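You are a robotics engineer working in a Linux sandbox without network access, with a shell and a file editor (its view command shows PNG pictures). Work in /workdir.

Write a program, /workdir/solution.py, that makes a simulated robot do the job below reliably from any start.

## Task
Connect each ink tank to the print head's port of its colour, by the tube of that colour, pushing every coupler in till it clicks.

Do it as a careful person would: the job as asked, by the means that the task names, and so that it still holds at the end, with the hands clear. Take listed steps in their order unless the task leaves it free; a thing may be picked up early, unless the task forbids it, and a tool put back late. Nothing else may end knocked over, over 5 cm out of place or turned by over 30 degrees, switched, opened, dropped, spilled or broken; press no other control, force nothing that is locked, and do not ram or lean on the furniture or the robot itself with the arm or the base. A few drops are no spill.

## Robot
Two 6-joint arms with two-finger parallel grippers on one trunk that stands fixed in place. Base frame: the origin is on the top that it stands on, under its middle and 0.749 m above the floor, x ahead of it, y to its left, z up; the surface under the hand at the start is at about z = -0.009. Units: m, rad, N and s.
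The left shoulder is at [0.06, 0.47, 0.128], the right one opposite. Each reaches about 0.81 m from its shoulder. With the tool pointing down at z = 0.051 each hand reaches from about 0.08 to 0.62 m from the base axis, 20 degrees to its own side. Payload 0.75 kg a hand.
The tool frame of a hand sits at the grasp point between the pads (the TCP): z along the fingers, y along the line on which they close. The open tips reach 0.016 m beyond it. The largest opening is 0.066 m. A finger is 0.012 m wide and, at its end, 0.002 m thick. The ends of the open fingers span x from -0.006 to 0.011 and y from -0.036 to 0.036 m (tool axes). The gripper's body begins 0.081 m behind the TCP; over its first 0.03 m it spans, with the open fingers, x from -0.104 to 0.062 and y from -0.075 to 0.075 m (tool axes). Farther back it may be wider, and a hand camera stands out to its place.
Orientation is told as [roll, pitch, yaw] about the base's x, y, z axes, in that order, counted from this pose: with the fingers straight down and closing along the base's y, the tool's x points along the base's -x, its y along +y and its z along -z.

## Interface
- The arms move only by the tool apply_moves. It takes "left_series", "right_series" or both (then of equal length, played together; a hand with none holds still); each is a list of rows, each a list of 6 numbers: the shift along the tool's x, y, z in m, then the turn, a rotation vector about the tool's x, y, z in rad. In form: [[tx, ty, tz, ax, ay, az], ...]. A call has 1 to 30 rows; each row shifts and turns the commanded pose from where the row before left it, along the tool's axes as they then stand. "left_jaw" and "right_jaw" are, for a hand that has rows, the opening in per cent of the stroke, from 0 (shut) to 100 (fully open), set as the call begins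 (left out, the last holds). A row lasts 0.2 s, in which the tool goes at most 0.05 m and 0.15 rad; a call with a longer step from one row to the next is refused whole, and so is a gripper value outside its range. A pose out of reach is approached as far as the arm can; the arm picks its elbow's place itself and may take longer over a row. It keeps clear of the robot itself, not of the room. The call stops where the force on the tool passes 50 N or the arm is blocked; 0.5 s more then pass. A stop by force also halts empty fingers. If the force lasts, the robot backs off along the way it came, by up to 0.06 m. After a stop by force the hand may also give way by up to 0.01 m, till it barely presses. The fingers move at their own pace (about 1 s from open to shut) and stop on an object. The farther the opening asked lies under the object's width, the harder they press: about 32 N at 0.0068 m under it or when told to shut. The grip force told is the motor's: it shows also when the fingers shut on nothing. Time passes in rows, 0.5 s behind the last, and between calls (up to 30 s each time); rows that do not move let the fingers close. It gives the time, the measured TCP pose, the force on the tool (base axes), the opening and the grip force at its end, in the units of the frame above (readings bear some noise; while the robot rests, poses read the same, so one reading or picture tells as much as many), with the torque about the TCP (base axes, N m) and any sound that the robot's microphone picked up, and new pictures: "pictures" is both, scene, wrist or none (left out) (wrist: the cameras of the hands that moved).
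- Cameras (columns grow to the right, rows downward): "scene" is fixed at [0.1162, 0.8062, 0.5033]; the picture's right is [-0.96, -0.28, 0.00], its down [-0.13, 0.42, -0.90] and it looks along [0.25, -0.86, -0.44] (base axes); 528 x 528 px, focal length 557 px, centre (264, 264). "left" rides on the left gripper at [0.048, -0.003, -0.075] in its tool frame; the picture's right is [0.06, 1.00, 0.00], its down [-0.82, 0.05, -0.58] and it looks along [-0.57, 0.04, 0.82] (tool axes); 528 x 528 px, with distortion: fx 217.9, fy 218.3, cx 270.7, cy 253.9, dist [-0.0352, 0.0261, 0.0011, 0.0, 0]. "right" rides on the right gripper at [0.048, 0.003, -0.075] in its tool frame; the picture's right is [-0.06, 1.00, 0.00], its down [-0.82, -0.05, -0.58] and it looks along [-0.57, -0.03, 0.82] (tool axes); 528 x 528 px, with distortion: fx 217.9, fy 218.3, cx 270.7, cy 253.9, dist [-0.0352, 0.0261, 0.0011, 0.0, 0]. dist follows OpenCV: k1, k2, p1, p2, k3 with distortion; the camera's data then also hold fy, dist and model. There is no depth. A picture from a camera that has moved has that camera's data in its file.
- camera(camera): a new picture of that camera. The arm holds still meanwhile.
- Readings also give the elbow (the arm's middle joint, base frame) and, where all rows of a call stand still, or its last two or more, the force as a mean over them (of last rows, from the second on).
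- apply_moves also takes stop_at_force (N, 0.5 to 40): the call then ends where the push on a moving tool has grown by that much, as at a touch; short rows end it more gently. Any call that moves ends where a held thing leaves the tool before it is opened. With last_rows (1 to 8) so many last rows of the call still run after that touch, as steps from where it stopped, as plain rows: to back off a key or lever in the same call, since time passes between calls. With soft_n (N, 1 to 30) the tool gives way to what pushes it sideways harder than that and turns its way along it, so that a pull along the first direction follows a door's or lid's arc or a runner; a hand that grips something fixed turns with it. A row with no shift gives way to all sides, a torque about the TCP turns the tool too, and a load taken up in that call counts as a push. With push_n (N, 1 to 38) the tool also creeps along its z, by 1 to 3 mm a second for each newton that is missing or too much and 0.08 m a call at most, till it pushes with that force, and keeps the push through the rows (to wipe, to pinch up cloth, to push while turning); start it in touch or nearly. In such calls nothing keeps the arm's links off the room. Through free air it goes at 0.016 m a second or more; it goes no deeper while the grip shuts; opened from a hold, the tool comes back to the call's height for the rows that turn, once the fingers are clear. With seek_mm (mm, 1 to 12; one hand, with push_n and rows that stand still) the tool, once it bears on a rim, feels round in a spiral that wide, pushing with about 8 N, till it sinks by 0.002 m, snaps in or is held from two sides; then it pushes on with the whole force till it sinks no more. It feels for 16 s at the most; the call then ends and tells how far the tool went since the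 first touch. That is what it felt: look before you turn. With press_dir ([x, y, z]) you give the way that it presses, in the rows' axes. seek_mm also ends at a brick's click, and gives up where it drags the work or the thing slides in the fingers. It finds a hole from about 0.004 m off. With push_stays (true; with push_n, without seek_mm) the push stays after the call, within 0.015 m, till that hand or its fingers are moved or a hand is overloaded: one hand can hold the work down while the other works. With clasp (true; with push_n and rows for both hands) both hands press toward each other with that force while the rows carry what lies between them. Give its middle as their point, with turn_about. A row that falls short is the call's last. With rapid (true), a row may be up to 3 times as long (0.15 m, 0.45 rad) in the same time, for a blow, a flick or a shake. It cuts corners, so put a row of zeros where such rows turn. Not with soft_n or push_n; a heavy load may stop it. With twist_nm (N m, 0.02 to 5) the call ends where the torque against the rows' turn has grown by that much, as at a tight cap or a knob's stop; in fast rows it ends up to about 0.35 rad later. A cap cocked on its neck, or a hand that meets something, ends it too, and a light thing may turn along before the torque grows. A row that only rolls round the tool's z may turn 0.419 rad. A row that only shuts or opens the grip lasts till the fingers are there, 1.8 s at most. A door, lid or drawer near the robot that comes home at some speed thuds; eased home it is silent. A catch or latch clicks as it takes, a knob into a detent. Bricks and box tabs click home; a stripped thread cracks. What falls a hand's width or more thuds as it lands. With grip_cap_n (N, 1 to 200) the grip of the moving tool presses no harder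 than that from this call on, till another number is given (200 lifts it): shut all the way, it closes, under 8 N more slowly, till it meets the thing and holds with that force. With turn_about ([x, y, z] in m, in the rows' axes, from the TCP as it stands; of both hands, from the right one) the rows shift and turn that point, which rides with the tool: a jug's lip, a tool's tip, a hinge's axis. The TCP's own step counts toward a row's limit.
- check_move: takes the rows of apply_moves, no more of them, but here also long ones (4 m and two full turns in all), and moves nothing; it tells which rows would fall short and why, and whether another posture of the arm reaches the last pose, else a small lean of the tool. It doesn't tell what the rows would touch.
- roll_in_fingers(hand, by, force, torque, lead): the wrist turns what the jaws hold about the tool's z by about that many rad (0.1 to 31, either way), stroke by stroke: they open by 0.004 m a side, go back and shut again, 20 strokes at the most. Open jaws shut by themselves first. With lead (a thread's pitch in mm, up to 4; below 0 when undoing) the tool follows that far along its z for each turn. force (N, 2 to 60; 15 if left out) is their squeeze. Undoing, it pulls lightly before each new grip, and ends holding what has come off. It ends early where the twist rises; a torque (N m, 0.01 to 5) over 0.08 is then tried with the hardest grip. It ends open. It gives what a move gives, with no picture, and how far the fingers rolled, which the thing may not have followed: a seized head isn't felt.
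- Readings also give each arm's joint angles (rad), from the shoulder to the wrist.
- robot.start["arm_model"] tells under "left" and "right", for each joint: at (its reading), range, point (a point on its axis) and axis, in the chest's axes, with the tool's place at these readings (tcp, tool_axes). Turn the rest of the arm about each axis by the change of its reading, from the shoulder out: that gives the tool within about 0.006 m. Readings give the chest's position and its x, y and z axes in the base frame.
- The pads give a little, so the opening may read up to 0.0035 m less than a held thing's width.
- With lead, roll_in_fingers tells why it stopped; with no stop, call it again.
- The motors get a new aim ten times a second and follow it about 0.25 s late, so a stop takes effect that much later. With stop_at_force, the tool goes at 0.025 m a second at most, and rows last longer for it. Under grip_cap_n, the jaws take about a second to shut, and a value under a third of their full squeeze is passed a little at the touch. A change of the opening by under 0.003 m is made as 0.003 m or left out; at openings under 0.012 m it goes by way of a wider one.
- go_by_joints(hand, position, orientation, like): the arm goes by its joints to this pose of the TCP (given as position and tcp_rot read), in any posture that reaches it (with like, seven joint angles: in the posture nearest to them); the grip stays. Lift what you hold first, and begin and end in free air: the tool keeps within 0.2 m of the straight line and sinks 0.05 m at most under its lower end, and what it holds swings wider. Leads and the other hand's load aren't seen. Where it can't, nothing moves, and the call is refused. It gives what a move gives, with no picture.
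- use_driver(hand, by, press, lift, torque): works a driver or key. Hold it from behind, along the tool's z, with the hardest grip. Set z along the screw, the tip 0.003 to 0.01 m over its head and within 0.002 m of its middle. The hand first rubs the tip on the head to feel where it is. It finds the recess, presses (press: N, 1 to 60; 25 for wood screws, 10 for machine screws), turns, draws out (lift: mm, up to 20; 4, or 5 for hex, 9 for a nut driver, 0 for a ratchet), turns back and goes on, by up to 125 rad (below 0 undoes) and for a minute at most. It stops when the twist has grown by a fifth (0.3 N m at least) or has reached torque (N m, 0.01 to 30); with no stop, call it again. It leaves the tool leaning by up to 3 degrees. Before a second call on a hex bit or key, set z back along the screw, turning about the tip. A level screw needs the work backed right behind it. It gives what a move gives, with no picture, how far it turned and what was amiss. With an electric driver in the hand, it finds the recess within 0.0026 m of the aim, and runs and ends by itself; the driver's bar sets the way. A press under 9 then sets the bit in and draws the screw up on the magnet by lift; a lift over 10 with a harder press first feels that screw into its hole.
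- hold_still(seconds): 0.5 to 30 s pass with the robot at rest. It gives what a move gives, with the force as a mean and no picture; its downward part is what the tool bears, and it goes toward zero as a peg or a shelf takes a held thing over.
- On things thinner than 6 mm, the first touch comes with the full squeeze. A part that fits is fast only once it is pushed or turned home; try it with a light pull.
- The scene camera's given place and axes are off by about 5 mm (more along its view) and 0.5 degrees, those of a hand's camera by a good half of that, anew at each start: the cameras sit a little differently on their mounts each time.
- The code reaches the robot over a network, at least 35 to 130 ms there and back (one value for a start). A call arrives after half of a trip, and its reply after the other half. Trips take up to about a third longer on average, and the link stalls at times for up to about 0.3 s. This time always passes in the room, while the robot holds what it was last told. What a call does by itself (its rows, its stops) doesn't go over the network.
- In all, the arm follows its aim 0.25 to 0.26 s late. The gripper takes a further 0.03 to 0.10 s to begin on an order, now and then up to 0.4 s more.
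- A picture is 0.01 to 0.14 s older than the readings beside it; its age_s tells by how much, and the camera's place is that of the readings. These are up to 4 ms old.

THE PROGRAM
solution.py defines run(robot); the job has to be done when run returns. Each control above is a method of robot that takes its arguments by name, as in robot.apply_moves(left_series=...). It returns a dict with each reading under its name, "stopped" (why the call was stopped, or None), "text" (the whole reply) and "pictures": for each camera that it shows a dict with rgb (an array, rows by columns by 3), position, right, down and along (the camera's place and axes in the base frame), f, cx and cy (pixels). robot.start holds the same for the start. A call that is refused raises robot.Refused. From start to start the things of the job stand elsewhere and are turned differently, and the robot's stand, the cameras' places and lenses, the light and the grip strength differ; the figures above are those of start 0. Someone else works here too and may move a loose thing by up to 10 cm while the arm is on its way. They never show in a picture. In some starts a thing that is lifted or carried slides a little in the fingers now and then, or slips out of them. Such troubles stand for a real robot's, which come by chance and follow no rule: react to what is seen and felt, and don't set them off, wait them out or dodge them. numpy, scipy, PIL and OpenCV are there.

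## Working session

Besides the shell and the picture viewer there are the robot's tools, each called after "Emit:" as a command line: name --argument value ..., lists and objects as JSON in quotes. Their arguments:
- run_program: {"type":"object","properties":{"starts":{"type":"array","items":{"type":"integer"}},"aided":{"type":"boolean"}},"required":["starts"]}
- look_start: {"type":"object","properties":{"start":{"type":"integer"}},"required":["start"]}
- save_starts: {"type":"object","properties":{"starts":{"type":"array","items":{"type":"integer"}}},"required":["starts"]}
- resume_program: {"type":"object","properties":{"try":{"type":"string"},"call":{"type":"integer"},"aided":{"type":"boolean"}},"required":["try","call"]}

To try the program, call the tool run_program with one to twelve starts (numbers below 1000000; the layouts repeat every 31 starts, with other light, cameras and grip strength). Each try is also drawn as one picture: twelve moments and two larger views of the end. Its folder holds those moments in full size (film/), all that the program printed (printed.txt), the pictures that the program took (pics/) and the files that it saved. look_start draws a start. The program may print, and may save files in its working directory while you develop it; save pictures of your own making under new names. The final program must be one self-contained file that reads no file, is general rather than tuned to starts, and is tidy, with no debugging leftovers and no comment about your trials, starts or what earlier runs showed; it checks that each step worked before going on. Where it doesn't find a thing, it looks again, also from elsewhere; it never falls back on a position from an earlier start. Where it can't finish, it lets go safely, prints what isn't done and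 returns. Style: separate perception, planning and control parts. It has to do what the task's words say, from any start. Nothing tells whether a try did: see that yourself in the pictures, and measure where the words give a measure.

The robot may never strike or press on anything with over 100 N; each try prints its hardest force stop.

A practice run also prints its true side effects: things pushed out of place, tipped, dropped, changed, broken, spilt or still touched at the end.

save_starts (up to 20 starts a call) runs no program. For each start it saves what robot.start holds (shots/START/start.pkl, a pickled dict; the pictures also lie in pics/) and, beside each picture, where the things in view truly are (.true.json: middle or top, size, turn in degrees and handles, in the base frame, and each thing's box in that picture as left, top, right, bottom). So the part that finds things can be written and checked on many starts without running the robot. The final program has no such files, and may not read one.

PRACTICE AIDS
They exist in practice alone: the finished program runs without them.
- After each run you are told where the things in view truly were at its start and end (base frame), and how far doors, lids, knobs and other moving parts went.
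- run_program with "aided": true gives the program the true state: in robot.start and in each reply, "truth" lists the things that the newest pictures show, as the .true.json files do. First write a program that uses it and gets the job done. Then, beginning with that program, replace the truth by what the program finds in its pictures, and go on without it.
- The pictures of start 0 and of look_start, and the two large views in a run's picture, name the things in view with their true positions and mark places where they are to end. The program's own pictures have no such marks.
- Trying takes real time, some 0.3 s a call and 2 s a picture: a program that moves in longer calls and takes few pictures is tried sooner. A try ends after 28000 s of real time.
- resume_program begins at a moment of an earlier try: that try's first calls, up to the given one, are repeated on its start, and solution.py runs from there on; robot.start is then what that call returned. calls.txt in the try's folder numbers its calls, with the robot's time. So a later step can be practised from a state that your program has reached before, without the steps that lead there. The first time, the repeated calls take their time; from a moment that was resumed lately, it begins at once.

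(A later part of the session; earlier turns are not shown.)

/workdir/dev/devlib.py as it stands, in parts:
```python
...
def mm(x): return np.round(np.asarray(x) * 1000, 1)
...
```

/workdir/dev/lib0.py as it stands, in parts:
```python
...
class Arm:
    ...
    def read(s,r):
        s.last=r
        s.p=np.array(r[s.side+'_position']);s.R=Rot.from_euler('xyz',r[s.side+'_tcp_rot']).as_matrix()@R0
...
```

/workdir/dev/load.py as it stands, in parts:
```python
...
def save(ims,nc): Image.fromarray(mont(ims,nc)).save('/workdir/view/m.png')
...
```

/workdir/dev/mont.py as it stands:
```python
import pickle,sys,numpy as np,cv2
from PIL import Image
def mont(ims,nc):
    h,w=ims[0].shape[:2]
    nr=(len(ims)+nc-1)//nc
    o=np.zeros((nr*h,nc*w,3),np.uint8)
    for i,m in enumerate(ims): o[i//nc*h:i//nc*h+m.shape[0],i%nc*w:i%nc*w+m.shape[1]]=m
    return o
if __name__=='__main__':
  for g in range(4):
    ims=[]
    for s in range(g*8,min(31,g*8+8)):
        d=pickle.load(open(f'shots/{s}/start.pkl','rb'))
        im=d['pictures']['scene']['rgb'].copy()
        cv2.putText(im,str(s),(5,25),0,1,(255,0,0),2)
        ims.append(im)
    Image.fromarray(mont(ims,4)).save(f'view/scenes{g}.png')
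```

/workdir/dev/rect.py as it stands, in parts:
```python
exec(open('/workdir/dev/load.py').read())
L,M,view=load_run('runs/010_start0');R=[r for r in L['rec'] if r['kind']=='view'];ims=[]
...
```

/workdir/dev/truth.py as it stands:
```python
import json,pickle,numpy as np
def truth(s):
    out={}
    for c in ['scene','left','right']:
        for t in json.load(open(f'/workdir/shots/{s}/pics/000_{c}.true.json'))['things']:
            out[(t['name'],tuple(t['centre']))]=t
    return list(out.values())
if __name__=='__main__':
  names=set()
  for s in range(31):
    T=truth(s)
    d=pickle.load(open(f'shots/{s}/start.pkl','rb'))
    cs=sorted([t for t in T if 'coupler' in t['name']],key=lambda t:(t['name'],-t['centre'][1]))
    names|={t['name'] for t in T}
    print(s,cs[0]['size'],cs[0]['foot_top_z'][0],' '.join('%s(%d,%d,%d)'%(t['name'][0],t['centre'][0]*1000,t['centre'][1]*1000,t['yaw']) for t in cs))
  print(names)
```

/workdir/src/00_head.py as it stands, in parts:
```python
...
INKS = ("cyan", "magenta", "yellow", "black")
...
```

View /workdir/view/m.png

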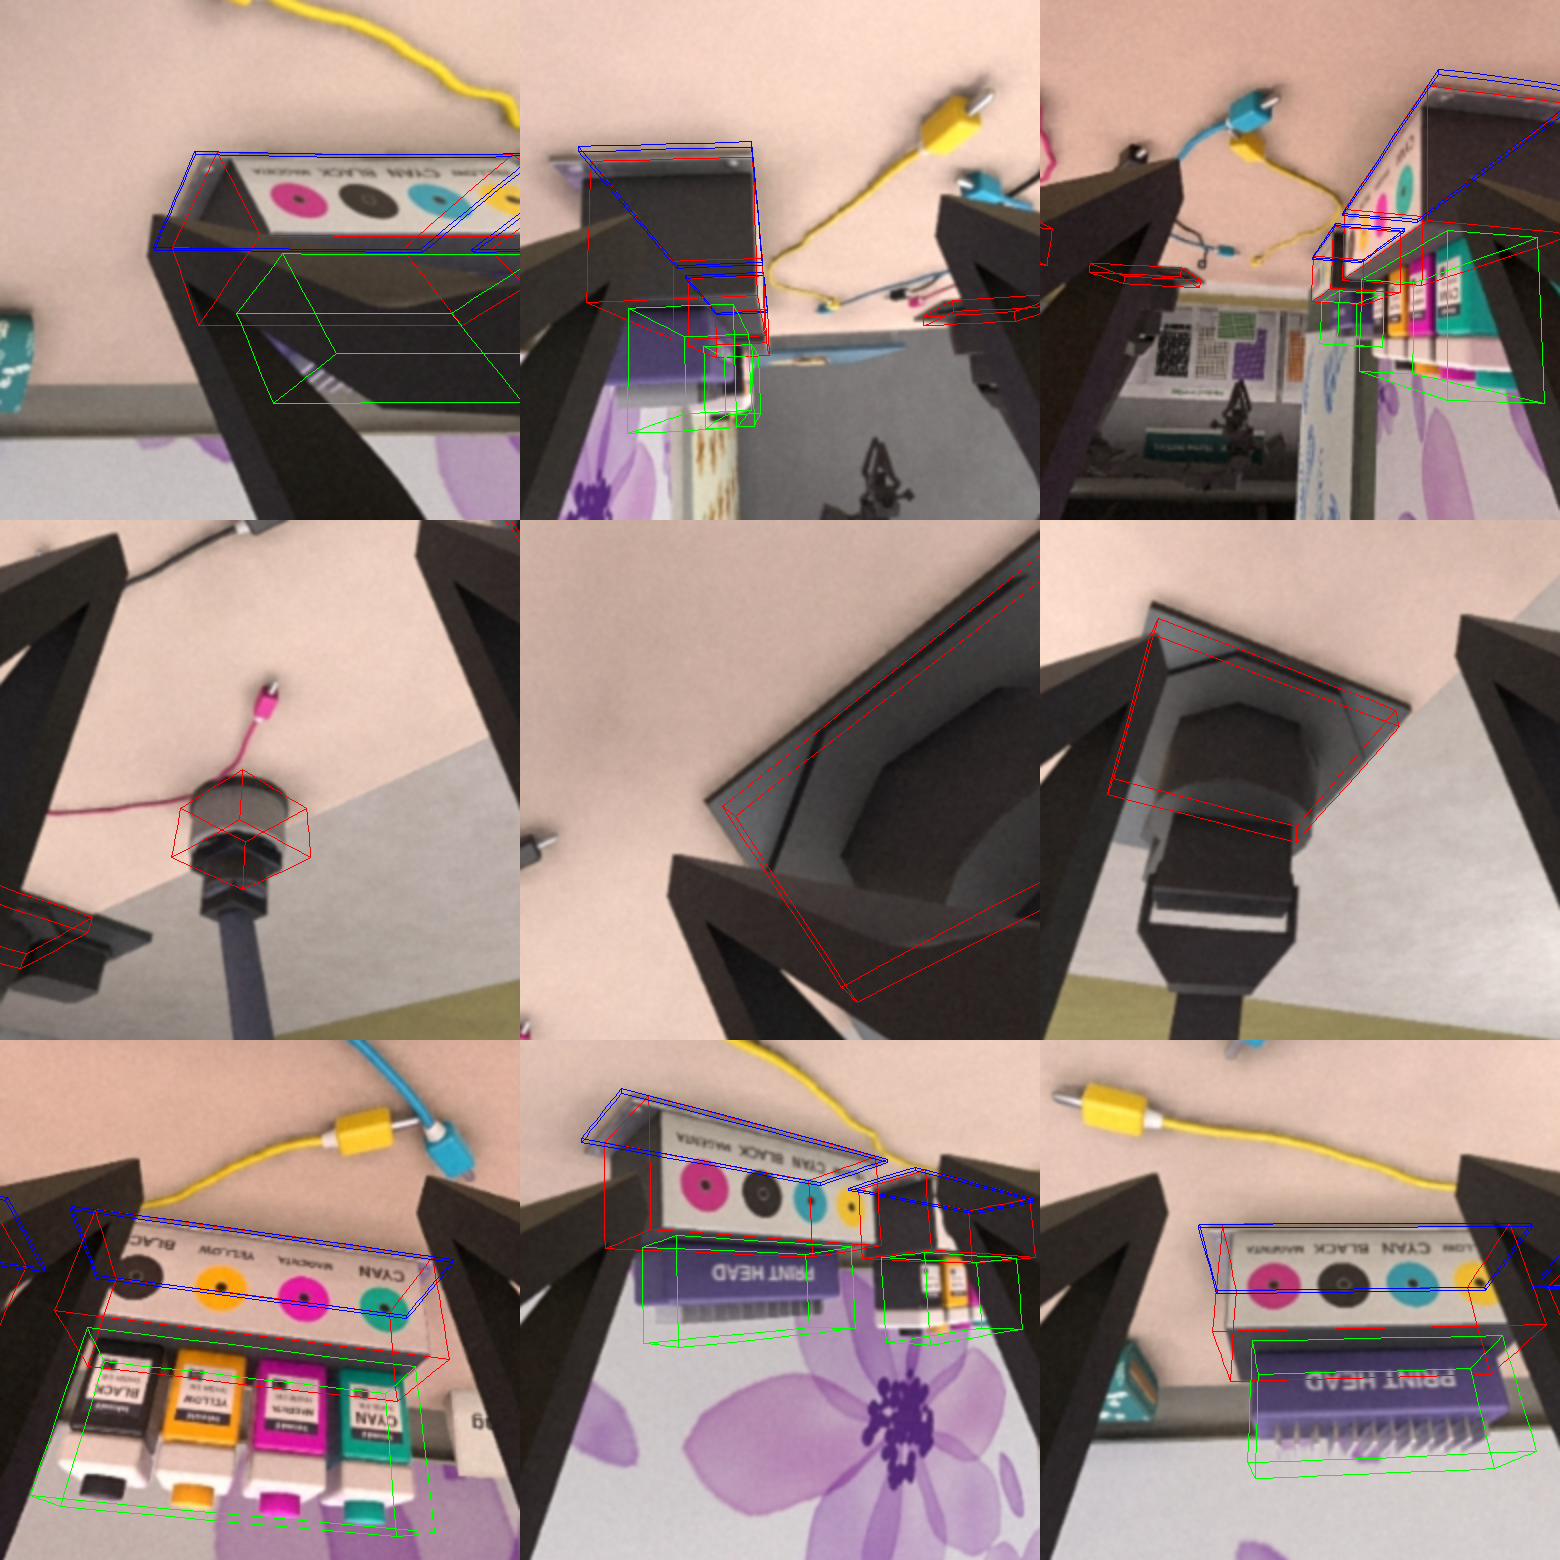

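```bash
cd /workdir && cat > dev/t2.py <<'EOF'
exec(open('/workdir/dev/load.py').read())
from truth import truth
P=[];ims=[];LEN={k:[] for k in INKS}
col=dict(cyan=(0,170,220),magenta=(230,0,140),yellow=(220,180,0),black=(0,0,0))
for s in range(31):
    T=truth(s);d=pickle.load(open(f'shots/{s}/start.pkl','rb'));P.append(np.r_[d['left_position'],d['right_position'],d['left_tcp_rot']])
    cs=[t for t in T if 'coupler' in t['name']];z0=np.median([t['centre'][2] for t in cs])
    for t in cs:
        if abs(t['centre'][2]-z0)>.0015 or abs(t['tilt']-90)>3:print(s,t['name'],t['centre'],'dz',mm(t['centre'][2]-z0),t['tilt'],t['foot_top_z'])
    im=np.full((190,330,3),255,np.uint8);f=lambda p:(int(175-p[1]*310),int(172-p[0]*310))
    for sg in (1,-1):cv2.rectangle(im,f((.165,sg*.365)),f((-.1,sg*.575)),(170,170,170),-1)
    cv2.circle(im,f((0,0)),15,(170,170,170),-1)
    for t in T:
        k=t['name'].split()[0]
        if 'tube' in t['name']:
            cv2.polylines(im,[np.array([f(p) for p in t['corners']])],False,col[k],1);LEN[k].append(np.linalg.norm(np.diff(t['corners'],axis=0),axis=1).sum())
        if 'coupler' in t['name']:cv2.circle(im,f(t['centre']),4,col[k],-1)
    cv2.putText(im,str(s),(5,15),0,.5,(255,0,0),1);im[0]=0;im[:,0]=0;ims.append(im)
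print(mm(np.min(P,0)),mm(np.max(P,0)));print({k:mm([min(v),max(v)]) for k,v in LEN.items()});save(ims,5)
EOF
python dev/t2.py
```

```text
5 yellow coupler [0.271, 0.277, 0.0] dz 0.0 86 [-0.008, 0.009]
14 magenta coupler [0.282, -0.328, 0.002] dz 1.0 86 [-0.007, 0.011]
17 black coupler [0.258, 0.326, 0.006] dz 5.0 94 [-0.004, 0.015]
17 yellow coupler [0.22, 0.37, 0.003] dz 2.0 90 [-0.006, 0.011]
23 yellow coupler [0.351, 0.289, 0.004] dz 0.0 86 [-0.005, 0.014]
[ 256.9   69.1  263.1  262.  -470.1  262.6   -2.     5.    -2. ] [397.  470.2 321.  337.8 -25.8 326.3  14.   12.    2. ]
{'cyan': array([452.3, 968.3]), 'magenta': array([444.8, 966.8]), 'yellow': array([449. , 967.7]), 'black': array([449.3, 969.2])}
```

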